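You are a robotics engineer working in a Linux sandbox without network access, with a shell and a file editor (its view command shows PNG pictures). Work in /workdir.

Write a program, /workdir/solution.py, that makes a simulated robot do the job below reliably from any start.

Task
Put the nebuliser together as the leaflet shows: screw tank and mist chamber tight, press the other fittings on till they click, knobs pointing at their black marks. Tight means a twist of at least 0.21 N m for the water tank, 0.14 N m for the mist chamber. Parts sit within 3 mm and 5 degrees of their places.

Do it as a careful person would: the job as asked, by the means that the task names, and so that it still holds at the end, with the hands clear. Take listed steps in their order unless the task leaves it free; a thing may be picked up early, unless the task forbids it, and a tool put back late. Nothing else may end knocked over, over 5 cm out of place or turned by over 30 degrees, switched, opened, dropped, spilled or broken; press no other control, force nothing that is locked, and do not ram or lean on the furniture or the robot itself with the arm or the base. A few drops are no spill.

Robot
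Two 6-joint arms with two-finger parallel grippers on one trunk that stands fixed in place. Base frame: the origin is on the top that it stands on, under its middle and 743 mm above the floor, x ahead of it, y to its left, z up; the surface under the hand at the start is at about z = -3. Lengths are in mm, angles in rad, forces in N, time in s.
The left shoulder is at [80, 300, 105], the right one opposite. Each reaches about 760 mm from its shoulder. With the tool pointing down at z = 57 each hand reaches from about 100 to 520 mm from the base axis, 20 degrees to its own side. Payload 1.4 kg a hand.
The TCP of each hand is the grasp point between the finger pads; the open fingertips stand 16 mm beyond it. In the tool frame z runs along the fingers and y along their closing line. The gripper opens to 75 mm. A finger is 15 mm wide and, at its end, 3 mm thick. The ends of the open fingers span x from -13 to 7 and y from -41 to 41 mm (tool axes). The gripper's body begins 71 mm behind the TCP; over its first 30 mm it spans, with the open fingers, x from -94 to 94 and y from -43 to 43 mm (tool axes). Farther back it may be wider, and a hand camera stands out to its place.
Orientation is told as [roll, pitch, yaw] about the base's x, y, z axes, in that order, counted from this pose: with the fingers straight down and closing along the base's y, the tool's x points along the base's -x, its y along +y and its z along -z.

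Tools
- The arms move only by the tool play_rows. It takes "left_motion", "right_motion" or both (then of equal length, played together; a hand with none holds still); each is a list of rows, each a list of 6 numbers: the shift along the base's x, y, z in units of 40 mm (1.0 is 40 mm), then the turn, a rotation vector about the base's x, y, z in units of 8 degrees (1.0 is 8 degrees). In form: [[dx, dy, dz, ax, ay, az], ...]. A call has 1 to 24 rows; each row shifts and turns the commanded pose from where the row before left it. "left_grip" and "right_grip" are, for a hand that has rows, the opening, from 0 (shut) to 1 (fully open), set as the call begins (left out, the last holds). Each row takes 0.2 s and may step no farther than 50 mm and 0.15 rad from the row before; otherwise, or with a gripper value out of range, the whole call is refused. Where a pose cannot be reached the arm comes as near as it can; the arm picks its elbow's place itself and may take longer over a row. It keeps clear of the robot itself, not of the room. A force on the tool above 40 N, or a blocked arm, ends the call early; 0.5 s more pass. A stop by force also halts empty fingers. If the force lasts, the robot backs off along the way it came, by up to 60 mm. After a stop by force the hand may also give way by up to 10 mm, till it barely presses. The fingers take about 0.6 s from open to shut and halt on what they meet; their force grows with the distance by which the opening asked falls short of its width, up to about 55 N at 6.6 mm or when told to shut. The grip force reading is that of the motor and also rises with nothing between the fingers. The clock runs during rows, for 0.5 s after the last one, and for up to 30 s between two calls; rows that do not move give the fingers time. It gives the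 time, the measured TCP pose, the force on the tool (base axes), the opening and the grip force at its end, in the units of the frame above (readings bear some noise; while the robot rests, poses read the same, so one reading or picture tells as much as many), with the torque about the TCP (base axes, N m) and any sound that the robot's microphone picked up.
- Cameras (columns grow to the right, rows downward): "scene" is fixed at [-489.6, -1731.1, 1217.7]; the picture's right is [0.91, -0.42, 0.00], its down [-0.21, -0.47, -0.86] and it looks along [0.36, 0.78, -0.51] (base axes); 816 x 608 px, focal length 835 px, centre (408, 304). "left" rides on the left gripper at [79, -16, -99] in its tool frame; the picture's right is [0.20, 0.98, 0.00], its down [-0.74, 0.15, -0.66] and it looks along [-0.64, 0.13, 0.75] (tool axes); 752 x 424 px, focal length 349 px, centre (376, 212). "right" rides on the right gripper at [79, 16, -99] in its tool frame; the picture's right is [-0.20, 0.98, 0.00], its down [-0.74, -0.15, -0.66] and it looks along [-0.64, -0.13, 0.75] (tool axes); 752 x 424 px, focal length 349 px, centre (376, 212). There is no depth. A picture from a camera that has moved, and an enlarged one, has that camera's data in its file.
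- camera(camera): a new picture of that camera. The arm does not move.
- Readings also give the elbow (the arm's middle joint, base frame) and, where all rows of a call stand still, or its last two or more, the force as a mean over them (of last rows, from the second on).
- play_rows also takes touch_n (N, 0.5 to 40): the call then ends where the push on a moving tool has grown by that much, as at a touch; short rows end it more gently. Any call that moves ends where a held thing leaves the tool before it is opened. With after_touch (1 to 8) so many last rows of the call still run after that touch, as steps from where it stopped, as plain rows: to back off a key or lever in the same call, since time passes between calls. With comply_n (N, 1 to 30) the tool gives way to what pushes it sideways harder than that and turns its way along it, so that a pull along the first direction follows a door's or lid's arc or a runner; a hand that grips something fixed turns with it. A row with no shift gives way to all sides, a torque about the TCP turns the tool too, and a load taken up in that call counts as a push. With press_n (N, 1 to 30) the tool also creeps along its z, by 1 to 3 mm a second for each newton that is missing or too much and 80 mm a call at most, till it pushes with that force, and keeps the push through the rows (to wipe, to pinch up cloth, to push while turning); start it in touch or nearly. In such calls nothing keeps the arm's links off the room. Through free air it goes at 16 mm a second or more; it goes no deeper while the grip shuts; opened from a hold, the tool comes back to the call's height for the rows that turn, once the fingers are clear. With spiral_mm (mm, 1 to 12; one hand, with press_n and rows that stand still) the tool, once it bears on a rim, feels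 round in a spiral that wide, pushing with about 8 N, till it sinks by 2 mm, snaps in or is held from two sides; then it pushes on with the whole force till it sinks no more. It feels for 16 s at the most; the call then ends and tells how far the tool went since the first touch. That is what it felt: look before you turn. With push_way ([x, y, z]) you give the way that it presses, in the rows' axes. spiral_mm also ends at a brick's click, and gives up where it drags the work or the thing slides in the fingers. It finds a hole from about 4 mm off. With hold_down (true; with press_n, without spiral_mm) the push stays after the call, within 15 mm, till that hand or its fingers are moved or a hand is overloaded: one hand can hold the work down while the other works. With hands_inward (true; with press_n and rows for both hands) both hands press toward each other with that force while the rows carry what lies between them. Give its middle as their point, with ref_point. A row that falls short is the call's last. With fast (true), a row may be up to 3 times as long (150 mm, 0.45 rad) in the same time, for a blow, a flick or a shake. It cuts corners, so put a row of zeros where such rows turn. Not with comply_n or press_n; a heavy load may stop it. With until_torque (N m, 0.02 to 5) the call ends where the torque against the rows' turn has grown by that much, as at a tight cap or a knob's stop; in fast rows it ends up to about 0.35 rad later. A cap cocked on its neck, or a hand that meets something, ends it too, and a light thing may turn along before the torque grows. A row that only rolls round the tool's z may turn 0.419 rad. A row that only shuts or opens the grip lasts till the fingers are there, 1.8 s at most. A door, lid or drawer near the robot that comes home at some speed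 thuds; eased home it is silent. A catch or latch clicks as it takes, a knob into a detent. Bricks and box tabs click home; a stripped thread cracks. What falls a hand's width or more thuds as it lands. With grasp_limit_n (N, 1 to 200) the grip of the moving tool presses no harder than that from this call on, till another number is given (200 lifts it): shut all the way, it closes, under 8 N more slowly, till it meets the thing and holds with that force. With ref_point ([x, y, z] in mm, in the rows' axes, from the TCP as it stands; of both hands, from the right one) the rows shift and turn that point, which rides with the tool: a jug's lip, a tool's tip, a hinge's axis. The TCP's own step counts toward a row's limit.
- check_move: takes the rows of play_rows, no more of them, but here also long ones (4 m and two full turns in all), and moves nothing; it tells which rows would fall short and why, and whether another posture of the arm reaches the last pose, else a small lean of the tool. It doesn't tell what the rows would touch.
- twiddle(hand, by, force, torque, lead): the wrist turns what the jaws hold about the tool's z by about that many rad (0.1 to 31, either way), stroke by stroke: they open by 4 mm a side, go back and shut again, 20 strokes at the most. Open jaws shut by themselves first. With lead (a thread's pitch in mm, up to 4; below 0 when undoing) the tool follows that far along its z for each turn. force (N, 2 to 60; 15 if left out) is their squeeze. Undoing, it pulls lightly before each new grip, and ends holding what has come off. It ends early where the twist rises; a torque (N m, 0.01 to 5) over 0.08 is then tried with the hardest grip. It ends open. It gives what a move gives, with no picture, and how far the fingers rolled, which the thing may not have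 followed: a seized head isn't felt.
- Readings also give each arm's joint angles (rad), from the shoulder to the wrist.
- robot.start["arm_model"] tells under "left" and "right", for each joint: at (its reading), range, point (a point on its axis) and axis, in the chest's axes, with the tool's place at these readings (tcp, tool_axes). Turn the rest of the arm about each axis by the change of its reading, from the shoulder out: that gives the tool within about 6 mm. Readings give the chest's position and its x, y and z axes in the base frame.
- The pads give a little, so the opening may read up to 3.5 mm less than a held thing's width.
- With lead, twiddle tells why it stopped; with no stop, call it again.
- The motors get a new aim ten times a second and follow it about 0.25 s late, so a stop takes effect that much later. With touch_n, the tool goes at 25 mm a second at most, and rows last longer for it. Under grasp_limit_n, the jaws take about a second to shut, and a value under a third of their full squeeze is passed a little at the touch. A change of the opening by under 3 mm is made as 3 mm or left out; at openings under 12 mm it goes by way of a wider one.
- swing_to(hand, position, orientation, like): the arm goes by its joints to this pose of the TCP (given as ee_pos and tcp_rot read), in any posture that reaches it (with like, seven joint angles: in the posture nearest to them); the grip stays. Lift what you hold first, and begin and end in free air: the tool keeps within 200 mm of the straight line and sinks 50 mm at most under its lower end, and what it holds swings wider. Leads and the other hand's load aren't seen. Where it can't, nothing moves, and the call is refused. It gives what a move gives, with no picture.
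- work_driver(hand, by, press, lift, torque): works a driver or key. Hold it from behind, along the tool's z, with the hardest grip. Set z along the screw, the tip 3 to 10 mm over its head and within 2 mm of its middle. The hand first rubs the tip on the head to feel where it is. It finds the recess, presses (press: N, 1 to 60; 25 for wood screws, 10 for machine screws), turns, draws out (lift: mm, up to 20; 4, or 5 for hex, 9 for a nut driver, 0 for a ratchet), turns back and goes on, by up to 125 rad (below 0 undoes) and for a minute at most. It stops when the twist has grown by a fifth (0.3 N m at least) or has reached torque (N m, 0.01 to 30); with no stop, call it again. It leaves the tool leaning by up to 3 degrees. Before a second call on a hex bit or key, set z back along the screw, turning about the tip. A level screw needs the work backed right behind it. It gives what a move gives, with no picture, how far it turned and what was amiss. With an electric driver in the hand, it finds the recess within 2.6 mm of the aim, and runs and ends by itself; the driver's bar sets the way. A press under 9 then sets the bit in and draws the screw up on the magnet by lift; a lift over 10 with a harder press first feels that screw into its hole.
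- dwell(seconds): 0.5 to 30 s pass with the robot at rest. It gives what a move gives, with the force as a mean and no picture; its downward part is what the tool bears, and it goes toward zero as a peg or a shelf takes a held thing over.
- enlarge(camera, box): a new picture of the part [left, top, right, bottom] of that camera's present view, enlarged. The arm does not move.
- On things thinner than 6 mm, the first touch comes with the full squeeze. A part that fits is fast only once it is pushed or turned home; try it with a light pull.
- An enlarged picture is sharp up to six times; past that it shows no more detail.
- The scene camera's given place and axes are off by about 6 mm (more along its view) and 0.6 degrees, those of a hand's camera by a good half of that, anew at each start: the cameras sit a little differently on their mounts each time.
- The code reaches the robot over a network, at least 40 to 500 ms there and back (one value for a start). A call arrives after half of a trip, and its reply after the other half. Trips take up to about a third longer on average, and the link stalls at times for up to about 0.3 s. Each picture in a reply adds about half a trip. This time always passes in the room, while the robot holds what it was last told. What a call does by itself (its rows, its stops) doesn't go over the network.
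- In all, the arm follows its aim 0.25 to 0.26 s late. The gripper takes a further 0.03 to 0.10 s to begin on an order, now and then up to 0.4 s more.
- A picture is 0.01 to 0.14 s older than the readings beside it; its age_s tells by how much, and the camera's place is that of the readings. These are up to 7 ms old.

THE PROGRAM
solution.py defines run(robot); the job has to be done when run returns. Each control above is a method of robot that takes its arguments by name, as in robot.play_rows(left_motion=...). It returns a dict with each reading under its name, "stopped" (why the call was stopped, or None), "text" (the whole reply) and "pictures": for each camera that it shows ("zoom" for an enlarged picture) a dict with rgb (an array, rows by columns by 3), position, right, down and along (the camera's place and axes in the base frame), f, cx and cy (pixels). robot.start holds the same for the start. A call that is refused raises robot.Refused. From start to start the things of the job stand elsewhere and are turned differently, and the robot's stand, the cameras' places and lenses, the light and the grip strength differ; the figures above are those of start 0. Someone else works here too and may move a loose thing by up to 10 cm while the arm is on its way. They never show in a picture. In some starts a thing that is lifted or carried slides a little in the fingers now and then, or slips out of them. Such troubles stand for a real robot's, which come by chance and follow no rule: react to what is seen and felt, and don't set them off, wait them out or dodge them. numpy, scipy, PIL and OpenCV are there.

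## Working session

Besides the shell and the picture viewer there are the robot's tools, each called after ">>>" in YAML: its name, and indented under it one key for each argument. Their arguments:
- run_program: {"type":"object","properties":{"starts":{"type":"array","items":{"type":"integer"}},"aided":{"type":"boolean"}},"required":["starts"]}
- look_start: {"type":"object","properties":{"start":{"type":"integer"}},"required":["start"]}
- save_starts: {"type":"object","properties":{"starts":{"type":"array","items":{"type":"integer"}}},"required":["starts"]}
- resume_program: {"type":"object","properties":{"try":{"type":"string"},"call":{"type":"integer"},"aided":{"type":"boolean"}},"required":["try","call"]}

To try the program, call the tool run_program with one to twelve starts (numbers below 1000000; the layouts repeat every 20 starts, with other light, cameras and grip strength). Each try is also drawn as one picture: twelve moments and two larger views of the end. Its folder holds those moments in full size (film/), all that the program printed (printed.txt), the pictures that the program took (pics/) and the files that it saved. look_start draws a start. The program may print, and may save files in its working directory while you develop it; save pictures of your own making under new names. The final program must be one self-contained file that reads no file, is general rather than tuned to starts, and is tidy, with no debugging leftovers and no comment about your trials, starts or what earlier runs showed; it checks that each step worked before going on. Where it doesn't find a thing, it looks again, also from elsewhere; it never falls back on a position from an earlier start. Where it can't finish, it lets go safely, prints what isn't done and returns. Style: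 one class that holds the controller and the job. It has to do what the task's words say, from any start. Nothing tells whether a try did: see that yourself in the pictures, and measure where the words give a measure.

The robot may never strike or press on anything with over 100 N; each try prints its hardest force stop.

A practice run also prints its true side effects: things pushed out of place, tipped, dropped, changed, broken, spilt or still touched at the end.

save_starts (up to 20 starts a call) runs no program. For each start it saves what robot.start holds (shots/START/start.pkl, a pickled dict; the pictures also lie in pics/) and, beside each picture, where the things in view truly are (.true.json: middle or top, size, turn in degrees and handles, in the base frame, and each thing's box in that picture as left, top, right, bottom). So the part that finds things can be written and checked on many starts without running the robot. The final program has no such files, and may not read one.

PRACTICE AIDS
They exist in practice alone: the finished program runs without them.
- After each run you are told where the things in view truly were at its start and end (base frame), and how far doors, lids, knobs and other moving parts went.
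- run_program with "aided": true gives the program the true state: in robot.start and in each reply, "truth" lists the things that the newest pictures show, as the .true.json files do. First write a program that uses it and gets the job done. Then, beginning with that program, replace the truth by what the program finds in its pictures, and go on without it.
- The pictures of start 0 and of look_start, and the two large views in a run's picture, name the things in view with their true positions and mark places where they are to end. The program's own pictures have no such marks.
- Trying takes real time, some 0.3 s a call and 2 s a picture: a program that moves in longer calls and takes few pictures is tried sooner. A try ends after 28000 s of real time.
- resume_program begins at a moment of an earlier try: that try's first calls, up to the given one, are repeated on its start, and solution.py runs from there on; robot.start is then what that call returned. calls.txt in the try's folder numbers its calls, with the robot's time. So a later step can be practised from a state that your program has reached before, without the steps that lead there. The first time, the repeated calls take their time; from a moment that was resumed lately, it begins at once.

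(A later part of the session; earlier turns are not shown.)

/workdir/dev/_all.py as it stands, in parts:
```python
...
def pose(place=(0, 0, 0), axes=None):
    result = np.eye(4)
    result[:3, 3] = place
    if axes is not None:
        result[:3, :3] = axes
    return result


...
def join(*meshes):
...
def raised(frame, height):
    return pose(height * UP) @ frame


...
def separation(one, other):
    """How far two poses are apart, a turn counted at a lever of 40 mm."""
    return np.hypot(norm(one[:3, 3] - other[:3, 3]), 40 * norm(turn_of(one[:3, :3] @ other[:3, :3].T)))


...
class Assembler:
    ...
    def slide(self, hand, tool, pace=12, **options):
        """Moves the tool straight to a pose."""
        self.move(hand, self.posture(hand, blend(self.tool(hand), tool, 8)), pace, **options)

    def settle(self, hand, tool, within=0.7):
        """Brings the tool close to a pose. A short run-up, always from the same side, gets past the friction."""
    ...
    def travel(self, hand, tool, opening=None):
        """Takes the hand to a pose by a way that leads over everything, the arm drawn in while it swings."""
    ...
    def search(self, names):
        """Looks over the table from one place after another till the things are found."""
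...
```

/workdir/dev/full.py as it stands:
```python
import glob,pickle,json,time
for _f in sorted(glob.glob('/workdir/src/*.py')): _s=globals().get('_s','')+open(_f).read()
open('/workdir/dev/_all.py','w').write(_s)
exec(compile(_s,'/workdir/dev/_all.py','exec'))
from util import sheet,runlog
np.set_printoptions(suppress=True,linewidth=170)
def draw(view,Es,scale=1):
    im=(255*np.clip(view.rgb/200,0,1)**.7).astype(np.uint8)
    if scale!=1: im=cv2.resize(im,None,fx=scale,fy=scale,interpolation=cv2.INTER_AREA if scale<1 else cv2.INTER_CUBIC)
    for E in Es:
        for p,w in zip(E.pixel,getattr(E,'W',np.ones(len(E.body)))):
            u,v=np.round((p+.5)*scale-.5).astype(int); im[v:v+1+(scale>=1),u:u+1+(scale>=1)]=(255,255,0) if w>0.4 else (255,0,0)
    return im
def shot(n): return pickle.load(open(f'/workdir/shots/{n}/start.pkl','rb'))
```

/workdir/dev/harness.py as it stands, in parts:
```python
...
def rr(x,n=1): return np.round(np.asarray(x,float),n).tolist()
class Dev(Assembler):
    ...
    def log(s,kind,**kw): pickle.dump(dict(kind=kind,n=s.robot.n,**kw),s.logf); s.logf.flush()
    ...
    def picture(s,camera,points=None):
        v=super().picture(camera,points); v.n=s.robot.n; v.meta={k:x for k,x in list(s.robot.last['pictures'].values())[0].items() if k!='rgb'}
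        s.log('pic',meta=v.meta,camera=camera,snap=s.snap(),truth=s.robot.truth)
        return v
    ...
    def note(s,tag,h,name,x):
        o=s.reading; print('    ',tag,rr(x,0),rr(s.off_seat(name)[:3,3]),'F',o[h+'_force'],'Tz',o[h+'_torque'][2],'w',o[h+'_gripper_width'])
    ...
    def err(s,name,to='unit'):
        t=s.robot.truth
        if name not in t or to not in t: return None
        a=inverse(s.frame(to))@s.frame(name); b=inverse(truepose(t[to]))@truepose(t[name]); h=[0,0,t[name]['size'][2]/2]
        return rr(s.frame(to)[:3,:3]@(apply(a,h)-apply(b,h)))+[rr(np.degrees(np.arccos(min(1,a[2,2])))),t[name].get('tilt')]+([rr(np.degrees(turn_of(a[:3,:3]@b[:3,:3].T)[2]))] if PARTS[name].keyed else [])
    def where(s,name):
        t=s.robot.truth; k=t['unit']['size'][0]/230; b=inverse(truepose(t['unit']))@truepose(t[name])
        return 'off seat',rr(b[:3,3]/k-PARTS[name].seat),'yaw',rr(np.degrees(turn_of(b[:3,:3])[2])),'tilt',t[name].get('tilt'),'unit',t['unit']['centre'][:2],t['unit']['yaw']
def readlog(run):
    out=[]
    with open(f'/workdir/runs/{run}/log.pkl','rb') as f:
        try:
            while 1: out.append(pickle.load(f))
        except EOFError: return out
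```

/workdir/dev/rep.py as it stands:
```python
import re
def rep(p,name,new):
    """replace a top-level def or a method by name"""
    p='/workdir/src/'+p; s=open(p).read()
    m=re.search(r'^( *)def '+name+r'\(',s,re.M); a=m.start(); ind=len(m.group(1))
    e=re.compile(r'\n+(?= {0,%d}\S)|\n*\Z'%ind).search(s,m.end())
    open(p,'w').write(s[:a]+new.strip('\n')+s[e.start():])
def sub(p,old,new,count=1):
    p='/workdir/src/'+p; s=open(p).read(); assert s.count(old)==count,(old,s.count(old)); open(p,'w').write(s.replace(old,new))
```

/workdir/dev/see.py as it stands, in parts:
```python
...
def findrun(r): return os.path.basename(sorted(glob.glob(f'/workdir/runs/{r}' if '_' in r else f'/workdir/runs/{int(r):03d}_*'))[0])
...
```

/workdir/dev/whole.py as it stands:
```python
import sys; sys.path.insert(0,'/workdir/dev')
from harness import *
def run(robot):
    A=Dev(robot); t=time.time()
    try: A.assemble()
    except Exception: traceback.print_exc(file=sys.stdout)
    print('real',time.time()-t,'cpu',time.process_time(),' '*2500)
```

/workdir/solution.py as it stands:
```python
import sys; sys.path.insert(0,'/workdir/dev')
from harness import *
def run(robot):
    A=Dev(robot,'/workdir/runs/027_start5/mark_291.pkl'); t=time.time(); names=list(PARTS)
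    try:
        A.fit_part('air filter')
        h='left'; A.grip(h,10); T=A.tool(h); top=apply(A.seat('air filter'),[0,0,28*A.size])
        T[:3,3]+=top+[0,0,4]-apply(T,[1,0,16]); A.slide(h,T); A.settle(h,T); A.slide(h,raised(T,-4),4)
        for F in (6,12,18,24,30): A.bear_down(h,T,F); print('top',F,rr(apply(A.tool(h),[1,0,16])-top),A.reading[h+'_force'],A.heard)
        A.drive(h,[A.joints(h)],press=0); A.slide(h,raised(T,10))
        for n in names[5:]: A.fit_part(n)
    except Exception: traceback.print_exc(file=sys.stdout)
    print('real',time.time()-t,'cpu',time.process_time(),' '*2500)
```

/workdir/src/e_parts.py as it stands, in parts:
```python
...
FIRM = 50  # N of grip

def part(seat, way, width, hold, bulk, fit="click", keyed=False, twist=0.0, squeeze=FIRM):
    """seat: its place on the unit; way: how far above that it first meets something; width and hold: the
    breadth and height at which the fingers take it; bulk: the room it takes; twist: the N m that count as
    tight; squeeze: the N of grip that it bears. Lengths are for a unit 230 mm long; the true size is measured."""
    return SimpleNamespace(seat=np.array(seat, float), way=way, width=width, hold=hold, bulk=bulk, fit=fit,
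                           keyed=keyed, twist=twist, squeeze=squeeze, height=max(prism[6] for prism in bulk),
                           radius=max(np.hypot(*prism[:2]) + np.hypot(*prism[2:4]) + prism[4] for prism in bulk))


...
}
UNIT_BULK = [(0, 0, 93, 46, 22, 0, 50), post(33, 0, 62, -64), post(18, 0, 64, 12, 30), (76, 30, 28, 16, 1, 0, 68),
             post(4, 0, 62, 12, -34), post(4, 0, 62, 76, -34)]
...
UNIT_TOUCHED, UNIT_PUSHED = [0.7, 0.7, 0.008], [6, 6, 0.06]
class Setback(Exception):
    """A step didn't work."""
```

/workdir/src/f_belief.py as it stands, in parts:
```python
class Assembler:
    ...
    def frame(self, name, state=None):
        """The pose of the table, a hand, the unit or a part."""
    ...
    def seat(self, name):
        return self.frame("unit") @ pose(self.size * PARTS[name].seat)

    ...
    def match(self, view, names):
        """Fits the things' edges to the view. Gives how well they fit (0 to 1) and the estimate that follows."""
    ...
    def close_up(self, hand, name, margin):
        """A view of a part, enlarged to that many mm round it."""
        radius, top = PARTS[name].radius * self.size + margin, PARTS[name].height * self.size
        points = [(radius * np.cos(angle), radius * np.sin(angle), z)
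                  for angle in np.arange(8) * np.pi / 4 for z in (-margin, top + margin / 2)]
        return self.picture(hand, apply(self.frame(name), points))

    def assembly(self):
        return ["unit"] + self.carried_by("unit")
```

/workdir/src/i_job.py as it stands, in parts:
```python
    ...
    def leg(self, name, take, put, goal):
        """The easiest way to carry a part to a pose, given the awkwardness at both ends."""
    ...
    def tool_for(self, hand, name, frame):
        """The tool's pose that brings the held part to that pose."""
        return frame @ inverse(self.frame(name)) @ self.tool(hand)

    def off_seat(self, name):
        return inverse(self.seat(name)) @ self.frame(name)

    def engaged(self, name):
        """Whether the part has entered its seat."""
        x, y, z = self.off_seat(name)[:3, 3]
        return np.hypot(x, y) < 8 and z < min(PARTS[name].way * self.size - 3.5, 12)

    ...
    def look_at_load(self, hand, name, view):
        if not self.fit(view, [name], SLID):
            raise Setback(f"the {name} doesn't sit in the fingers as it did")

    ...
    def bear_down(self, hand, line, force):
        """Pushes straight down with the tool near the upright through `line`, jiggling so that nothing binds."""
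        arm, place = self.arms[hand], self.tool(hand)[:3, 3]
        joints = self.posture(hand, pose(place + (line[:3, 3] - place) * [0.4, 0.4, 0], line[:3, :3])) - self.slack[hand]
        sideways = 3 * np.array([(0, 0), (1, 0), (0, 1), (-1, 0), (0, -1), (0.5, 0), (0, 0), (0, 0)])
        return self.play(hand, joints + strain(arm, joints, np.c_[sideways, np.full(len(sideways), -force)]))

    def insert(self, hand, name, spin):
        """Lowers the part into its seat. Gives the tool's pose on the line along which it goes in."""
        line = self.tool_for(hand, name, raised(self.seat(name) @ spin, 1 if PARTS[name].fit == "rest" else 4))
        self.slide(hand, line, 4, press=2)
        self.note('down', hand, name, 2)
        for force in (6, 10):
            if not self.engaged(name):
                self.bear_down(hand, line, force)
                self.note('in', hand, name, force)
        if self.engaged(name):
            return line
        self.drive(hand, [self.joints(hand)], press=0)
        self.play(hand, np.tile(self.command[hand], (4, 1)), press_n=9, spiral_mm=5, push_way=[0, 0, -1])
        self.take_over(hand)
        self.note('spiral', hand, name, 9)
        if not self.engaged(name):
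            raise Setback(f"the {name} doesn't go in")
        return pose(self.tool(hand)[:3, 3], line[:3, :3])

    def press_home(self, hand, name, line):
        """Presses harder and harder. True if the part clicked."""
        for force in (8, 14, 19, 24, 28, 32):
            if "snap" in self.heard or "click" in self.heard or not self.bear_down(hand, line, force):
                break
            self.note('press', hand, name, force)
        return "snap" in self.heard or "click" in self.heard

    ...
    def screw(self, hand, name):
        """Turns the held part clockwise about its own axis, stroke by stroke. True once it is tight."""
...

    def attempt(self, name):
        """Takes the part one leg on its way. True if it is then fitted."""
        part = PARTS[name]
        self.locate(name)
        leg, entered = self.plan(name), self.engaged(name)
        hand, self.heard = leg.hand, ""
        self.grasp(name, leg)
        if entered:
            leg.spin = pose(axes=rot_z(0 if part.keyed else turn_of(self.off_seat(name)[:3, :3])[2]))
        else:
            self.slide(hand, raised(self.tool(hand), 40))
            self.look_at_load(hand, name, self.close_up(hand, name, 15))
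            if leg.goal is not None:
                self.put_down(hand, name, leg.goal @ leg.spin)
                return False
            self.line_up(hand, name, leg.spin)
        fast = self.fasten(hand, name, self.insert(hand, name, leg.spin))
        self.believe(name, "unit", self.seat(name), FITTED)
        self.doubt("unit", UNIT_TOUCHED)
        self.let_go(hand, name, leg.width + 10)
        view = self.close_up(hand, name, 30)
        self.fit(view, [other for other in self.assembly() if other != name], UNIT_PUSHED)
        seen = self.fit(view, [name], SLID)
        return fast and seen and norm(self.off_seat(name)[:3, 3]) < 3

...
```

```bash
cd /workdir && cat > /tmp/e.py <<'EOF'
import sys; sys.path.insert(0,'/workdir/dev')
from rep import *
s=open('/workdir/src/e_parts.py').read()
a=s.index('def part('); b=s.index('UNIT_BULK =')
s=s[:a]+'''def part(seat, way, mouth, width, hold, bulk, fit="click", keyed=False, twist=0.0, squeeze=FIRM):
    """seat: its place on the unit; way and mouth: how far above that it may first meet something, and where its
    close fit begins; width and hold: the breadth and height at which the fingers take it; bulk: the room it takes;
    twist: the N m that count as tight. Lengths are for a unit 230 mm long; the true size is measured."""
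    return SimpleNamespace(seat=np.array(seat, float), way=way, mouth=mouth, width=width, hold=hold, bulk=bulk, fit=fit,
                           keyed=keyed, twist=twist, squeeze=squeeze, height=max(prism[6] for prism in bulk),
                           radius=max(np.hypot(*prism[:2]) + np.hypot(*prism[2:4]) + prism[4] for prism in bulk))


def post(radius, bottom, top, x=0, y=0):
    return x, y, 0, 0, radius, bottom, top


PARTS = {  # in the leaflet's order
    "water tank": part((-64, 0, 50), 12, 12, 56, 17, [post(28, 0, 42)], "screw", twist=0.21),
    "dose cup": part((-64, 0, 66), 26, 7, 44.5, 29.5, [post(25.7, 0, 28), post(22.3, 0, 38)], "rest", squeeze=12),
    "mist baffle": part((-64, 0, 69), 35, 7, 12, 39, [post(15, 0, 33), post(6, 0, 54)], "rest"),
    "mist chamber": part((-64, 0, 82), 41, 11.5, 59.5, 7, [post(29.8, 0, 37), post(20, 0, 45), post(11, 0, 64)],
                         "screw", twist=0.14),
    "air filter": part((12, 30, 50), 14, 8, 28, 17, [post(14, 0, 28)], "rest", squeeze=6),
    "battery pack": part((76, 30, 50), 18, 17, 26, 26, [(0, 0, 22, 10, 3, 0, 50)], keyed=True),
    "filter cover": part((12, 30, 50), 28, 12, 44, 10, [post(22, 0, 32)]),
    "timer knob": part((12, -34, 50.3), 11, 10, 28, 3, [post(14, 0, 18)], keyed=True),
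    "mist knob": part((76, -34, 50.3), 11, 10, 28, 3, [post(14, 0, 18)], keyed=True),
    "pleated tube": part((-64, 0, 132), 14, 13, 29.4, 13, [post(14.7, 0, 31), post(11, 0, 45)]),
    "mouthpiece": part((-64, 0, 164), 13, 12, 29.4, 6, [post(14.7, 0, 32.5), (0, -20, 11, 14, 2, 15, 32)],
                       keyed=True),
}
'''+s[b:]
open('/workdir/src/e_parts.py','w').write(s)
sub('i_job.py','z < min(PARTS[name].way * self.size - 3.5, 12)','z < PARTS[name].mouth * self.size - 3.5')
rep('i_job.py','line_up','''
    def line_up(self, hand, name, offset):
        """Brings the held part just over its seat, by sight of both."""
        for turn in range(5):
            view = self.close_up(hand, name, 30) if turn else self.picture(hand)
            self.look_at_load(hand, name, view)
            if not self.fit(view, self.assembly(), None if turn else UNIT_PUSHED):
                raise Setback("the unit isn't where it was")
            goal = raised(self.seat(name) @ offset, PARTS[name].way * self.size + 4)
            if turn and separation(self.frame(name), raised(goal, self.frame(name)[2, 3] - goal[2, 3])) < 0.6 + 0.2 * turn:
                return
            self.settle(hand, self.tool_for(hand, name, goal))
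''')
rep('i_job.py','insert','''
    def insert(self, hand, name, spin):
        """Brings the held part into the mouth of its seat; where it lands on the rim, it is lined up anew."""
        part = PARTS[name]

        def over_seat(height, aside=(0, 0)):
            return self.tool_for(hand, name, self.seat(name) @ pose([*aside, height * self.size]) @ spin)

        self.travel(hand, over_seat(part.way + 15))
        for aside in ((0, 0), (0, 0), (0, 1.5), (0, -1.5), (1.5, 0), (-1.5, 0)):
            self.line_up(hand, name, pose([*aside, 0]) @ spin)
            self.slide(hand, over_seat(part.mouth - 6, aside), 3, press=2)
            self.note('down', hand, name, 2)
            for force in (5, 9):
                if not self.engaged(name):
                    self.bear_down(hand, over_seat(0, aside), force)
                    self.note('in', hand, name, force)
            if self.engaged(name):
                return
            self.slide(hand, over_seat(part.way + 10))
        raise Setback(f"the {name} doesn't go in")
''')
rep('i_job.py','fasten','''
    def fasten(self, hand, name, spin):
        """Brings a part that has entered its seat home. True if it is fast as far as can be felt and heard."""
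        line = self.tool_for(hand, name, self.seat(name) @ spin)
        if PARTS[name].fit == "click":
            return self.press_home(hand, name, line)
        if self.off_seat(name)[2, 3] > 3:
            self.bear_down(hand, line, 5)
        return PARTS[name].fit == "rest" or self.screw(hand, name)
''')
sub('i_job.py','''            self.line_up(hand, name, leg.spin)
        fast = self.fasten(hand, name, self.insert(hand, name, leg.spin))
''','''            self.insert(hand, name, leg.spin)
        fast = self.fasten(hand, name, leg.spin)
''')
p='/workdir/dev/harness.py'; s=open(p).read()
a=s.index('    def insert('); b=s.index('    def attempt(')
s=s[:a]+'''    def line_up(s,h,name,spin):
        super().line_up(h,name,spin); print('  ALIGN',name,'err',s.err(name),*s.where(name)[:6]); s.log('align',name=name,err=s.err(name),where=s.where(name))
'''+s[b:]
open(p,'w').write(s)
EOF
python /tmp/e.py; cp dev/whole.py solution.py
```

```text
(no output)
```

>>> run_program:
  starts: [0,1,2,3,4,6,7,8,9,10]
  aided: true

```text
start 0: the program ran to its end; ended at 1609 s after 714 calls; force stops 0; side effects: none; picture: runs/030_start0/film.png
truly, at the start (base frame, mm): nebuliser unit middle [307.0, -32.0, 28.0], turned 91.0 degrees; dose cup middle [240.0, 210.0, 18.0], turned -82.0 degrees; mist baffle middle [288.0, 272.0, 26.0], turned -82.0 degrees; air filter middle [261.0, -301.0, 14.0], turned -86.0 degrees; water tank middle [336.0, 330.0, 20.0], turned -82.0 degrees; mist chamber middle [225.0, 320.0, 30.0], turned -82.0 degrees; pleated tube middle [350.0, 225.0, 21.0], turned -82.0 degrees; mouthpiece middle [376.0, -228.0, 16.0], turned -86.0 degrees; filter cover middle [266.0, -231.0, 16.0], turned -86.0 degrees; battery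 pack middle [393.0, -348.0, 24.0], turned -66.0 degrees; timer knob middle [254.0, -372.0, 10.0], turned -61.0 degrees; mist knob middle [324.0, -365.0, 10.0], turned -121.0 degrees; controls tray middle [321.0, -297.0, 4.0], turned -86.0 degrees; chamber tray middle [288.0, 268.0, 4.0], turned -82.0 degrees; nebuliser leaflet middle [542.0, 16.0, 130.0], turned -87.0 degrees
truly, at the end (base frame, mm): nebuliser unit middle [307.0, -31.0, 28.0], turned 90.0 degrees; dose cup middle [306.0, -90.0, 76.0], turned -134.0 degrees; mist baffle middle [306.0, -90.0, 86.0], turned -161.0 degrees; water tank middle [306.0, -91.0, 63.0], turned 173.0 degrees; mist chamber middle [306.0, -91.0, 103.0], turned -61.0 degrees; pleated tube middle [306.0, -91.0, 140.0], turned -134.0 degrees; mouthpiece middle [316.0, -90.0, 164.0], turned 90.0 degrees; filter cover middle [279.0, -20.0, 58.0], turned 9.0 degrees; battery pack middle [279.0, 39.0, 67.0], turned 90.0 degrees; timer knob middle [338.0, -20.0, 52.0], turned 97.0 degrees; mist knob middle [339.0, 39.0, 52.0], turned 92.0 degrees; controls tray middle [321.0, -297.0, 4.0], turned -86.0 degrees; chamber tray middle [290.0, 270.0, 4.0], turned -84.0 degrees

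start 1: the program ran to its end; ended at 944 s after 439 calls; force stops 0; side effects: none; picture: runs/030_start1/film.png
truly, at the start (base frame, mm): nebuliser unit middle [282.0, 45.0, 33.0], turned -2.0 degrees; dose cup middle [266.0, 277.0, 22.0], turned -94.0 degrees; mist baffle middle [332.0, 335.0, 30.0], turned -94.0 degrees; air filter middle [239.0, -215.0, 16.0], turned -94.0 degrees; water tank middle [398.0, 388.0, 24.0], turned -94.0 degrees; mist chamber middle [274.0, 402.0, 35.0], turned -94.0 degrees; pleated tube middle [390.0, 269.0, 25.0], turned -94.0 degrees; mouthpiece middle [358.0, -160.0, 18.0], turned -94.0 degrees; filter cover middle [253.0, -148.0, 18.0], turned -94.0 degrees; battery pack middle [359.0, -276.0, 28.0], turned -74.0 degrees; timer knob middle [223.0, -282.0, 11.0], turned -69.0 degrees; mist knob middle [291.0, -284.0, 11.0], turned -129.0 degrees; chamber tray middle [332.0, 330.0, 6.0], turned -94.0 degrees; controls tray middle [297.0, -219.0, 4.0], turned -94.0 degrees; nebuliser leaflet middle [552.0, 28.0, 130.0], turned -94.0 degrees
truly, at the end (base frame, mm): nebuliser unit middle [281.0, 46.0, 33.0], turned -3.0 degrees; dose cup middle [215.0, 50.0, 87.0], turned 176.0 degrees; mist baffle middle [214.0, 50.0, 98.0], turned -163.0 degrees; air filter middle [295.0, 76.0, 64.0], turned -23.0 degrees; water tank middle [215.0, 50.0, 72.0], turned -134.0 degrees; mist chamber middle [215.0, 50.0, 117.0], turned 11.0 degrees; pleated tube middle [390.0, 269.0, 25.0], turned -94.0 degrees; mouthpiece middle [358.0, -160.0, 18.0], turned -94.0 degrees; filter cover middle [253.0, -148.0, 18.0], turned -94.0 degrees; battery pack middle [362.0, 73.0, 76.0], turned -3.0 degrees; timer knob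 middle [223.0, -282.0, 11.0], turned -69.0 degrees; mist knob middle [291.0, -284.0, 11.0], turned -129.0 degrees; chamber tray middle [332.0, 330.0, 6.0], turned -94.0 degrees; controls tray middle [297.0, -219.0, 4.0], turned -94.0 degrees

start 2: the program ran to its end; ended at 1358 s after 634 calls; force stops 0; side effects: none; picture: runs/030_start2/film.png
truly, at the start (base frame, mm): nebuliser unit middle [258.0, 79.0, 33.0], turned 49.0 degrees; dose cup middle [318.0, 302.0, 21.0], turned -103.0 degrees; mist baffle middle [395.0, 350.0, 29.0], turned -103.0 degrees; air filter middle [216.0, -178.0, 15.0], turned -103.0 degrees; water tank middle [471.0, 394.0, 23.0], turned -103.0 degrees; mist chamber middle [347.0, 427.0, 35.0], turned -103.0 degrees; pleated tube middle [444.0, 273.0, 25.0], turned -103.0 degrees; mouthpiece middle [345.0, -142.0, 18.0], turned -103.0 degrees; filter cover middle [241.0, -113.0, 17.0], turned -103.0 degrees; battery pack middle [327.0, -259.0, 27.0], turned -83.0 degrees; timer knob middle [189.0, -243.0, 10.0], turned -78.0 degrees; mist knob middle [257.0, -256.0, 10.0], turned -138.0 degrees; chamber tray middle [394.0, 345.0, 5.0], turned -103.0 degrees; controls tray middle [274.0, -191.0, 3.0], turned -103.0 degrees; nebuliser leaflet middle [576.0, 44.0, 129.0], turned -102.0 degrees
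truly, at the end (base frame, mm): nebuliser unit middle [258.0, 79.0, 33.0], turned 48.0 degrees; dose cup middle [212.0, 28.0, 88.0], turned -163.0 degrees; mist baffle middle [211.0, 29.0, 100.0], turned -163.0 degrees; water tank middle [212.0, 27.0, 73.0], turned -164.0 degrees; mist chamber middle [212.0, 27.0, 119.0], turned -83.0 degrees; pleated tube middle [212.0, 27.0, 162.0], turned -151.0 degrees; mouthpiece middle [221.0, 20.0, 189.0], turned 49.0 degrees; filter cover middle [242.0, 110.0, 67.0], turned -75.0 degrees; battery pack middle [288.0, 161.0, 77.0], turned 48.0 degrees; timer knob middle [293.0, 64.0, 60.0], turned 46.0 degrees; mist knob middle [339.0, 115.0, 60.0], turned 51.0 degrees; chamber tray middle [394.0, 345.0, 5.0], turned -103.0 degrees; controls tray middle [275.0, -191.0, 3.0], turned -102.0 degrees

start 3: the program ran to its end; ended at 1430 s after 686 calls; force stops 0; side effects: none; picture: runs/030_start3/film.png
truly, at the start (base frame, mm): nebuliser unit middle [310.0, 60.0, 26.0], turned -161.0 degrees; dose cup middle [340.0, 268.0, 15.0], turned -105.0 degrees; mist baffle middle [413.0, 311.0, 23.0], turned -105.0 degrees; air filter middle [215.0, -211.0, 10.0], turned -105.0 degrees; water tank middle [484.0, 349.0, 17.0], turned -105.0 degrees; mist chamber middle [370.0, 384.0, 28.0], turned -105.0 degrees; pleated tube middle [455.0, 238.0, 19.0], turned -105.0 degrees; filter cover middle [242.0, -147.0, 12.0], turned -105.0 degrees; battery pack middle [324.0, -295.0, 21.0], turned -85.0 degrees; mist knob middle [254.0, -290.0, 5.0], turned -140.0 degrees; chamber tray middle [411.0, 306.0, 0.0], turned -105.0 degrees; controls tray middle [273.0, -226.0, -1.0], turned -105.0 degrees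; nebuliser leaflet middle [581.0, 22.0, 125.0], turned -105.0 degrees
truly, at the end (base frame, mm): nebuliser unit middle [310.0, 61.0, 26.0], turned -161.0 degrees; dose cup middle [370.0, 81.0, 78.0], turned -139.0 degrees; mist baffle middle [369.0, 82.0, 88.0], turned -141.0 degrees; water tank middle [371.0, 81.0, 64.0], turned 149.0 degrees; mist chamber middle [371.0, 81.0, 107.0], turned 103.0 degrees; pleated tube middle [371.0, 81.0, 146.0], turned -137.0 degrees; mouthpiece middle [367.0, 91.0, 171.0], turned -161.0 degrees; filter cover middle [309.0, 29.0, 59.0], turned -79.0 degrees; battery pack middle [249.0, 8.0, 68.0], turned -161.0 degrees; timer knob middle [288.0, 89.0, 52.0], turned -163.0 degrees; mist knob middle [228.0, 68.0, 52.0], turned -159.0 degrees; controls tray middle [273.0, -226.0, -1.0], turned -105.0 degrees; chamber tray middle [419.0, 311.0, 0.0], turned -107.0 degrees

start 4: the program ran to its end; ended at 1166 s after 533 calls; force stops 0; side effects: none; picture: runs/030_start4/film.png
truly, at the start (base frame, mm): nebuliser unit middle [309.0, 30.0, 30.0], turned -15.0 degrees; dose cup middle [251.0, 252.0, 19.0], turned -87.0 degrees; mist baffle middle [307.0, 314.0, 27.0], turned -87.0 degrees; air filter middle [289.0, -255.0, 14.0], turned -86.0 degrees; water tank middle [364.0, 371.0, 21.0], turned -87.0 degrees; mist chamber middle [245.0, 371.0, 32.0], turned -87.0 degrees; pleated tube middle [370.0, 257.0, 22.0], turned -87.0 degrees; mouthpiece middle [408.0, -178.0, 16.0], turned -86.0 degrees; filter cover middle [294.0, -182.0, 16.0], turned -86.0 degrees; battery pack middle [426.0, -302.0, 25.0], turned -66.0 degrees; timer knob middle [282.0, -329.0, 9.0], turned -61.0 degrees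; mist knob middle [355.0, -321.0, 9.0], turned -121.0 degrees; controls tray middle [351.0, -251.0, 2.0], turned -86.0 degrees; chamber tray middle [308.0, 309.0, 4.0], turned -87.0 degrees; nebuliser leaflet middle [569.0, 42.0, 129.0], turned -86.0 degrees
truly, at the end (base frame, mm): nebuliser unit middle [308.0, 27.0, 30.0], turned -19.0 degrees; dose cup middle [249.0, 48.0, 81.0], turned -154.0 degrees; mist baffle middle [250.0, 47.0, 92.0], turned 172.0 degrees; air filter middle [269.0, -267.0, 14.0], turned 88.0 degrees; water tank middle [248.0, 47.0, 67.0], turned 153.0 degrees; mist chamber middle [248.0, 47.0, 110.0], turned -108.0 degrees; pleated tube middle [370.0, 257.0, 22.0], turned -87.0 degrees; mouthpiece middle [404.0, -180.0, 16.0], turned -85.0 degrees; filter cover middle [290.0, -184.0, 16.0], turned -85.0 degrees; battery pack middle [423.0, -304.0, 25.0], turned -65.0 degrees; timer knob middle [279.0, -331.0, 9.0], turned -60.0 degrees; mist knob middle [352.0, -323.0, 9.0], turned -120.0 degrees; chamber tray middle [308.0, 309.0, 4.0], turned -87.0 degrees; controls tray middle [347.0, -253.0, 2.0], turned -85.0 degrees

start 6: the program ran to its end; ended at 691 s after 340 calls; force stops 0; side effects: none; picture: runs/030_start6/film.png
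truly, at the start (base frame, mm): nebuliser unit middle [326.0, -35.0, 31.0], turned -180.0 degrees; dose cup middle [243.0, 196.0, 19.0], turned -77.0 degrees; mist baffle middle [291.0, 271.0, 28.0], turned -77.0 degrees; air filter middle [349.0, -285.0, 14.0], turned -77.0 degrees; water tank middle [340.0, 341.0, 21.0], turned -77.0 degrees; mist chamber middle [216.0, 319.0, 33.0], turned -77.0 degrees; pleated tube middle [366.0, 223.0, 23.0], turned -77.0 degrees; mouthpiece middle [459.0, -189.0, 16.0], turned -77.0 degrees; filter cover middle [343.0, -209.0, 16.0], turned -77.0 degrees; battery pack middle [496.0, -313.0, 26.0], turned -57.0 degrees; timer knob middle [353.0, -361.0, 9.0], turned -52.0 degrees; mist knob middle [426.0, -343.0, 9.0], turned -112.0 degrees; controls tray middle [412.0, -271.0, 2.0], turned -77.0 degrees; chamber tray middle [292.0, 266.0, 3.0], turned -77.0 degrees; nebuliser leaflet middle [586.0, 50.0, 128.0], turned -77.0 degrees
truly, at the end (base frame, mm): nebuliser unit middle [326.0, -35.0, 31.0], turned 180.0 degrees; dose cup middle [342.0, 342.0, 24.0], turned -100.0 degrees; mist baffle middle [355.0, 347.0, 25.0], turned -140.0 degrees; air filter middle [349.0, -285.0, 14.0], turned -77.0 degrees; water tank middle [393.0, -35.0, 70.0], turned 164.0 degrees; mist chamber middle [382.0, 351.0, 30.0], turned -78.0 degrees; pleated tube middle [367.0, 223.0, 23.0], turned -77.0 degrees; mouthpiece middle [459.0, -189.0, 16.0], turned -77.0 degrees; filter cover middle [343.0, -209.0, 16.0], turned -77.0 degrees; battery pack middle [496.0, -313.0, 26.0], turned -57.0 degrees; timer knob middle [353.0, -361.0, 9.0], turned -52.0 degrees; mist knob middle [426.0, -343.0, 9.0], turned -112.0 degrees; chamber tray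 middle [293.0, 266.0, 3.0], turned -77.0 degrees; controls tray middle [412.0, -271.0, 2.0], turned -77.0 degrees; nebuliser leaflet middle [586.0, 50.0, 128.0], turned -77.0 degrees

start 7: the program ran to its end; ended at 1407 s after 578 calls; force stops 0; side effects: none; picture: runs/030_start7/film.png
truly, at the start (base frame, mm): nebuliser unit middle [252.0, 5.0, 32.0], turned -39.0 degrees; dose cup middle [280.0, 225.0, 21.0], turned -96.0 degrees; mist baffle middle [347.0, 279.0, 29.0], turned -96.0 degrees; air filter middle [226.0, -266.0, 16.0], turned -96.0 degrees; water tank middle [413.0, 327.0, 23.0], turned -96.0 degrees; mist chamber middle [293.0, 346.0, 34.0], turned -96.0 degrees; pleated tube middle [400.0, 212.0, 25.0], turned -96.0 degrees; mouthpiece middle [352.0, -215.0, 18.0], turned -96.0 degrees; filter cover middle [244.0, -198.0, 18.0], turned -96.0 degrees; battery pack middle [347.0, -335.0, 27.0], turned -76.0 degrees; timer knob middle [206.0, -335.0, 11.0], turned -71.0 degrees; mist knob middle [276.0, -340.0, 11.0], turned -131.0 degrees; chamber tray middle [346.0, 274.0, 6.0], turned -96.0 degrees; controls tray middle [286.0, -273.0, 5.0], turned -96.0 degrees; nebuliser leaflet middle [554.0, -26.0, 130.0], turned -96.0 degrees
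truly, at the end (base frame, mm): nebuliser unit middle [252.0, 5.0, 32.0], turned -40.0 degrees; dose cup middle [202.0, 47.0, 84.0], turned -169.0 degrees; mist baffle middle [202.0, 47.0, 95.0], turned -158.0 degrees; water tank middle [202.0, 46.0, 70.0], turned -94.0 degrees; mist chamber middle [202.0, 46.0, 114.0], turned -117.0 degrees; pleated tube middle [202.0, 46.0, 153.0], turned -138.0 degrees; mouthpiece middle [195.0, 38.0, 179.0], turned -40.0 degrees; filter cover middle [281.0, 21.0, 65.0], turned -74.0 degrees; battery pack middle [330.0, -21.0, 74.0], turned -39.0 degrees; timer knob middle [239.0, -29.0, 58.0], turned -36.0 degrees; mist knob middle [289.0, -70.0, 58.0], turned -41.0 degrees; controls tray middle [286.0, -273.0, 5.0], turned -96.0 degrees; chamber tray middle [345.0, 271.0, 6.0], turned -94.0 degrees

start 8: the program ran to its end; ended at 831 s after 391 calls; force stops 0; side effects: none; picture: runs/030_start8/film.png
truly, at the start (base frame, mm): nebuliser unit middle [323.0, 77.0, 32.0], turned 72.0 degrees; dose cup middle [267.0, 294.0, 21.0], turned -91.0 degrees; mist baffle middle [328.0, 354.0, 29.0], turned -91.0 degrees; air filter middle [260.0, -200.0, 16.0], turned -91.0 degrees; water tank middle [390.0, 408.0, 23.0], turned -91.0 degrees; mist chamber middle [269.0, 415.0, 34.0], turned -91.0 degrees; pleated tube middle [388.0, 292.0, 24.0], turned -91.0 degrees; mouthpiece middle [382.0, -136.0, 18.0], turned -91.0 degrees; battery pack middle [390.0, -258.0, 27.0], turned -71.0 degrees; timer knob middle [247.0, -272.0, 11.0], turned -66.0 degrees; mist knob middle [318.0, -271.0, 11.0], turned -126.0 degrees; chamber tray middle [328.0, 349.0, 6.0], turned -91.0 degrees; controls tray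 middle [321.0, -201.0, 4.0], turned -91.0 degrees; nebuliser leaflet middle [564.0, 71.0, 130.0], turned -91.0 degrees
truly, at the end (base frame, mm): nebuliser unit middle [323.0, 79.0, 32.0], turned 70.0 degrees; dose cup middle [301.0, 18.0, 84.0], turned -168.0 degrees; mist baffle middle [301.0, 18.0, 95.0], turned 174.0 degrees; air filter middle [299.0, 99.0, 62.0], turned -24.0 degrees; water tank middle [302.0, 18.0, 70.0], turned -149.0 degrees; mist chamber middle [302.0, 18.0, 113.0], turned 10.0 degrees; pleated tube middle [388.0, 292.0, 24.0], turned -91.0 degrees; mouthpiece middle [382.0, -136.0, 18.0], turned -91.0 degrees; filter cover middle [271.0, -129.0, 18.0], turned -91.0 degrees; battery pack middle [321.0, 162.0, 81.0], turned 69.0 degrees; timer knob middle [247.0, -272.0, 11.0], turned -66.0 degrees; mist knob middle [318.0, -271.0, 11.0], turned -126.0 degrees; chamber tray middle [328.0, 349.0, 6.0], turned -91.0 degrees; nebuliser leaflet middle [564.0, 71.0, 130.0], turned -91.0 degrees; controls tray middle [321.0, -201.0, 4.0], turned -91.0 degrees

start 9: the program ran to its end; ended at 1054 s after 533 calls; force stops 0; side effects: none; picture: runs/030_start9/film.png
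truly, at the start (base frame, mm): nebuliser unit middle [323.0, 18.0, 33.0], turned -2.0 degrees; dose cup middle [317.0, 298.0, 22.0], turned -97.0 degrees; mist baffle middle [384.0, 350.0, 30.0], turned -97.0 degrees; air filter middle [237.0, -211.0, 17.0], turned -97.0 degrees; water tank middle [450.0, 396.0, 24.0], turned -97.0 degrees; mist chamber middle [332.0, 416.0, 35.0], turned -97.0 degrees; pleated tube middle [435.0, 283.0, 25.0], turned -97.0 degrees; mouthpiece middle [367.0, -160.0, 19.0], turned -97.0 degrees; filter cover middle [256.0, -141.0, 19.0], turned -97.0 degrees; battery pack middle [361.0, -283.0, 28.0], turned -77.0 degrees; mist knob middle [288.0, -288.0, 12.0], turned -132.0 degrees; chamber tray middle [383.0, 345.0, 7.0], turned -97.0 degrees; controls tray middle [298.0, -219.0, 6.0], turned -97.0 degrees; nebuliser leaflet middle [583.0, 96.0, 132.0], turned -99.0 degrees
truly, at the end (base frame, mm): nebuliser unit middle [311.0, 92.0, 33.0], turned -1.0 degrees; dose cup middle [248.0, 93.0, 84.0], turned -151.0 degrees; mist baffle middle [249.0, 94.0, 95.0], turned -172.0 degrees; air filter middle [237.0, -211.0, 17.0], turned -97.0 degrees; water tank middle [248.0, 93.0, 70.0], turned -177.0 degrees; mist chamber middle [248.0, 93.0, 113.0], turned -50.0 degrees; pleated tube middle [435.0, 283.0, 25.0], turned -97.0 degrees; mouthpiece middle [367.0, -160.0, 19.0], turned -97.0 degrees; filter cover middle [256.0, -141.0, 19.0], turned -97.0 degrees; battery pack middle [361.0, -283.0, 28.0], turned -77.0 degrees; timer knob middle [216.0, -281.0, 12.0], turned -72.0 degrees; mist knob middle [288.0, -288.0, 12.0], turned -132.0 degrees; controls tray middle [298.0, -219.0, 6.0], turned -97.0 degrees; chamber tray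 middle [383.0, 345.0, 7.0], turned -97.0 degrees

start 10: the program ran to its end; ended at 1311 s after 601 calls; force stops 0; side effects: none; picture: runs/030_start10/film.png
truly, at the start (base frame, mm): nebuliser unit middle [263.0, 63.0, 25.0], turned 34.0 degrees; dose cup middle [225.0, 268.0, 14.0], turned -88.0 degrees; mist baffle middle [285.0, 332.0, 22.0], turned -88.0 degrees; air filter middle [241.0, -225.0, 9.0], turned -88.0 degrees; water tank middle [344.0, 390.0, 16.0], turned -88.0 degrees; mist chamber middle [221.0, 391.0, 27.0], turned -88.0 degrees; pleated tube middle [348.0, 272.0, 17.0], turned -88.0 degrees; mouthpiece middle [362.0, -154.0, 11.0], turned -88.0 degrees; battery pack middle [375.0, -277.0, 20.0], turned -68.0 degrees; timer knob middle [231.0, -297.0, 3.0], turned -63.0 degrees; mist knob middle [303.0, -293.0, 3.0], turned -123.0 degrees; chamber tray middle [285.0, 327.0, -2.0], turned -88.0 degrees; controls tray middle [303.0, -223.0, -3.0], turned -88.0 degrees; nebuliser leaflet middle [534.0, 69.0, 123.0], turned -89.0 degrees
truly, at the end (base frame, mm): nebuliser unit middle [262.0, 63.0, 25.0], turned 34.0 degrees; dose cup middle [208.0, 27.0, 78.0], turned -177.0 degrees; mist baffle middle [208.0, 28.0, 89.0], turned -179.0 degrees; water tank middle [208.0, 27.0, 63.0], turned -152.0 degrees; mist chamber middle [208.0, 27.0, 108.0], turned -99.0 degrees; pleated tube middle [208.0, 27.0, 148.0], turned -150.0 degrees; mouthpiece middle [214.0, 17.0, 174.0], turned 33.0 degrees; filter cover middle [255.0, 96.0, 58.0], turned -69.0 degrees; battery pack middle [310.0, 132.0, 68.0], turned 34.0 degrees; timer knob middle [292.0, 41.0, 51.0], turned 37.0 degrees; mist knob middle [346.0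, 78.0, 51.0], turned 32.0 degrees; chamber tray middle [284.0, 325.0, -2.0], turned -88.0 degrees; controls tray middle [303.0, -223.0, -3.0], turned -88.0 degrees
```

```bash
cd /workdir; cat > dev/sum.py <<'EOF'
import sys,glob,re,os
for d in sorted(glob.glob(f'/workdir/runs/{int(sys.argv[1]):03d}_*'),key=lambda d:int(d.split('start')[1])):
    if len(sys.argv)>2 and d.split('start')[1] not in sys.argv[2:]: continue
    out=[]; n=0; al=0; lines=open(d+'/printed.txt').read().split('\n')
    for i,l in enumerate(lines):
        if l.startswith('== attempt'): n=re.search(r'@(\d+)',l).group(1); al=0; relay=False
        elif l.startswith('  plan'): relay='relay' in l
        elif l.startswith('  ALIGN'): al+=1
        elif l.startswith('  END'):
            m=re.match(r'  END (\w+) (\w+) (\w+) off seat (\[.*?\]) yaw (\S+) tilt (\S+)',l); a,b,ok,off,yaw,tilt=m.groups(); nm=a if b in('knob','pack') else b; off=eval(off) if 1 else 0
        if l.startswith('  END'):
            pass
    out=[]
    for l in lines:
        if l.startswith('== attempt'): n=re.search(r'@(\d+)',l).group(1); al=0; relay=False
EOF
cat > dev/sum.py <<'EOF'
import sys,glob,re
short=lambda s:{'timer knob':'timer','mist knob':'mistk','battery pack':'batt'}.get(s,s.split()[-1][:6])
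for d in sorted(glob.glob(f'/workdir/runs/{int(sys.argv[1]):03d}_*'),key=lambda d:int(d.split('start')[1])):
    if len(sys.argv)>2 and d.split('start')[1] not in sys.argv[2:]: continue
    out=[]; n=al=0; relay=False
    for l in open(d+'/printed.txt').read().split('\n'):
        if l.startswith('== attempt'): n=re.search(r'@(\d+)',l).group(1); al=0; relay=False
        elif l.startswith('  plan'): relay='relay' in l
        elif l.startswith('  ALIGN'): al+=1
        elif l.startswith('  END'):
            nm,ok,off,yaw,tilt=re.match(r'  END (.*?) (True|False) off seat (\[.*?\]) yaw (\S+) tilt (\S+)',l).groups(); off=eval(off); s=short(nm)
            if relay: s='>'
            elif ok=='False': s+=f'@{n} FAIL{off}'
            else:
                if max(map(abs,off))>1.6 or int(tilt)>2: s+=f'{off}t{tilt}'
                if s[:4] in('time','mist','batt','mout'): s+=f'({float(yaw):.0f})'
            out.append(s+(f'*{al}@{n}' if al>1 else ''))
        elif l.startswith('   #'):
            if 'torque grew' not in l and 'heard: snap' not in l: out.append('{'+re.sub(r"None|\[|\]|'",'',l.strip())[:90]+'}')
        elif l.strip() and not l.startswith(' '): out.append(f'\n    <@{n} '+l.replace('; trying again','').split('. Not fitted')[0].strip()[:100]+'>' if not l.startswith('real') else 'R%d C%d'%tuple(float(x) for x in l.split()[1:4:2]))
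    print(d.split('/')[-1],' '.join(out).replace(', ',' '))
EOF
python dev/sum.py 30
```

```text
030_start0 tank cup baffle chambe filter batt(0) cover timer(7) mistk(2) 
    <@544 pleated tube: the fingers missed the pleated tube> 
    <@562 pleated tube: the fingers missed the pleated tube> 
    <@579 pleated tube: the fingers missed the pleated tube> 
    <@596 pleated tube: the fingers missed the pleated tube> tube > mouthp(0) R1744 C45
030_start1 tank 
    <@106 dose cup: the fingers missed the dose cup> cup baffle[-1.6 2.5 0.8]t0 chambe filter batt@288 FAIL[0.5 0.0 0.5] batt@324 FAIL[0.5 0.0 0.5] batt@342 FAIL[0.5 0.0 0.5] batt@360 FAIL[0.5 0.0 0.5] batt@376 FAIL[0.5 0.0 0.5] batt@400 FAIL[0.5 0.0 0.5] batt@420 FAIL[0.5 0.0 0.5] 
    <@420 Stopped: the battery pack can't be fitted> R1019 C25
030_start2 tank 
    <@110 dose cup: the fingers missed the dose cup> {#129 stopped in row 3 (left hand): the held thing left the tool; the commanded pose is now} cup baffle chambe filter batt(0)*4@317 cover timer(-2) mistk(3) tube > mouthp(1) R1593 C42
030_start3 tank 
    <@138 dose cup: the fingers missed the dose cup> 
    <@155 dose cup: the fingers missed the dose cup> 
    <@168 dose cup: the fingers missed the dose cup> 
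    <@181 dose cup: the fingers missed the dose cup> 
    <@194 dose cup: the dose cup isn't where it was> 
    <@202 dose cup: the fingers missed the dose cup> cup baffle chambe filter batt(0) cover > timer(-2) mistk(2) 
    <@585 pleated tube: the fingers missed the pleated tube> tube mouthp(0) R1598 C47
030_start4 tank 
    <@119 dose cup: the fingers missed the dose cup> 
    <@134 dose cup: the fingers missed the dose cup> 
    <@147 dose cup: the fingers missed the dose cup> 
    <@160 dose cup: the fingers missed the dose cup> 
    <@175 dose cup: the dose cup isn't where it was> cup baffle[-2.0 -0.3 0.1]t0 chambe*2@242 
    <@376 air filter: the air filter isn't where it was> 
    <@386 air filter: the air filter isn't where it was> 
    <@396 air filter: the unit isn't where it was> 
    <@429 air filter: the air filter isn't where it was> 
    <@439 air filter: the unit isn't where it was> 
    <@476 air filter: the unit isn't where it was> 
    <@503 air filter: the unit isn't where it was> 
    <@503 Stopped: the air filter can't be fitted> R1069 C34
030_start6 tank cup baffle 
    <@232 mist chamber: the unit isn't where it was> 
    <@270 mist chamber: the unit isn't where it was> 
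    <@291 mist chamber: the unit isn't where it was> 
    <@314 mist chamber: the unit isn't where it was> 
    <@335 Traceback (most recent call last):> 
    <@335 RuntimeError: lying mist chamber> R607 C18
030_start7 tank 
    <@105 dose cup: the fingers missed the dose cup> cup baffle chambe filter batt(1) cover timer(4) mistk(-1) 
    <@495 pleated tube: the fingers missed the pleated tube> tube mouthp(0) R1640 C39
030_start8 tank cup baffle chambe filter batt@339 FAIL[0.6 0.0 8.0] 
    <@384 Traceback (most recent call last):> 
    <@384 RuntimeError: lying battery pack> R902 C20
030_start9 
    <@52 water tank: the unit isn't where it was> tank cup baffle chambe*2@227 
    <@352 air filter: the air filter can't be made out> 
    <@375 air filter: the air filter can't be made out> 
    <@403 air filter: the air filter can't be made out> 
    <@428 air filter: the air filter can't be made out> 
    <@453 air filter: the air filter can't be made out> 
    <@478 air filter: the air filter can't be made out> 
    <@503 air filter: the air filter can't be made out> 
    <@503 Stopped: the air filter can't be fitted> R1011 C35
030_start10 tank 
    <@107 dose cup: the fingers missed the dose cup> {#131 stopped in row 6 (left hand): the held thing left the tool; the commanded pose is now} 
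    <@120 dose cup: the left arm was stopped (out of reach)> cup baffle[0.5 1.7 0.7]t0 chambe filter batt(0) cover timer(3) mistk(-2) 
    <@492 pleated tube: the fingers missed the pleated tube> tube > mouthp(-1) R1394 C40
```

```bash
cd /workdir/dev && cat > w.py <<'EOF'
from harness import *
from see import findrun
run=findrun(sys.argv[1]); lo,hi=map(int,sys.argv[2:4])
for e in readlog(run):
    if e['kind']=='play' and lo<=e['n']<=hi:
        r=e['reading']; h=e['hand']; print(e['n'],h[0],len(e['commands']),'t',r['time_s'],'w',r[h+'_gripper_width'],r[h+'_grasp_force'],*rr(r[h+'_ee_pos'],0),'F',*rr(r[h+'_force'],0))
EOF
python - <<'EOF'
from harness import *
for st in (0,1,2,3,4,6,7,8,9,10):
    out=[]
    for e in readlog(f'030_start{st}'):
        if e['kind']=='play' and len(e['commands'])==8 and np.ptp(e['commands'],axis=0).max()==0:
            r=e['reading']; h=e['hand']; w=r[h+'_gripper_width']
            if w<50 or r[h+'_grasp_force']<30: out.append(f"{e['n']}:{w:.0f}/{r[h+'_grasp_force']:.0f}")
    print(st,*out)
EOF
python w.py 030_start2 110 132
```

```text
0 147:44/13 180:10/55 368:20/6 404:24/55 436:40/55 463:25/55 513:25/54 554:38/55 571:38/55 588:38/55 605:38/55 624:25/55 672:26/55 688:26/55
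1 112:50/8 125:44/9 154:11/50 267:23/7 332:27/46 350:27/46 366:27/46 390:27/45 410:27/46 426:27/46
2 116:52/9 130:45/9 151:11/55 292:24/6 325:28/55 429:45/55 471:29/55 510:29/54 550:30/55 591:30/54 607:30/56
3 148:48/8 161:48/7 174:48/8 187:48/11 213:48/10 228:42/12 261:10/47 387:22/8 417:26/45 449:42/45 478:26/45 505:26/45 553:27/46 597:42/44 612:27/45 652:28/45
4 127:48/11 140:48/10 153:48/9 168:48/10 194:43/11 226:10/47 413:22/6 460:22/5 487:22/6 514:23/5
6 162:46/10 205:11/54
7 111:49/9 124:46/10 149:11/51 295:22/8 388:43/51 428:27/50 475:27/51 503:42/50 518:28/51 553:28/51
8 140:44/10 171:11/52 318:22/9 354:26/52
9 170:42/7 200:10/52
10 113:50/9 130:47/8 151:44/8 178:11/50 307:22/9 347:26/50 394:44/50 432:27/50 472:28/50 502:44/49 515:29/50 557:29/50 575:29/50
111 l 16 t 257.2 w 74.6 0.1 271.0 300.0 104.0 F 4.0 -1.0 3.0
113 l 6 t 259.5 w 67.5 0.1 312.0 299.0 61.0 F -1.0 1.0 2.0
115 l 4 t 261.3 w 67.5 0.0 318.0 301.0 44.0 F -0.0 -1.0 2.0
116 l 8 t 264.6 w 51.8 9.0 318.0 301.0 43.0 F -1.0 -0.0 2.0
117 l 2 t 265.6 w 51.8 8.5 318.0 301.0 43.0 F -2.0 -0.0 -0.0
118 l 4 t 267.3 w 67.8 0.0 318.0 301.0 43.0 F -2.0 1.0 -1.0
119 l 5 t 268.9 w 67.8 0.0 312.0 299.0 61.0 F -1.0 0.0 -3.0
120 l 2 t 270.0 w 67.8 0.1 312.0 299.0 61.0 F -1.0 1.0 -1.0
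121 r 2 t 271.0 w 74.9 0.0 205.0 -491.0 190.0 F -1.0 2.0 -2.0
122 l 17 t 275.2 w 74.9 0.0 194.0 143.0 145.0 F 2.0 -1.0 1.0
124 l 12 t 278.9 w 74.9 0.0 271.0 298.0 103.0 F 3.0 -2.0 2.0
126 l 6 t 281.2 w 67.8 0.1 314.0 302.0 62.0 F -1.0 -1.0 1.0
128 l 5 t 283.2 w 67.8 0.0 319.0 302.0 44.0 F -3.0 1.0 2.0
130 l 8 t 287.1 w 45.1 8.6 319.0 303.0 45.0 F -0.0 -0.0 1.0
131 l 7 t 289.1 w 45.1 8.9 319.0 302.0 85.0 F -0.0 1.0 -3.0
```

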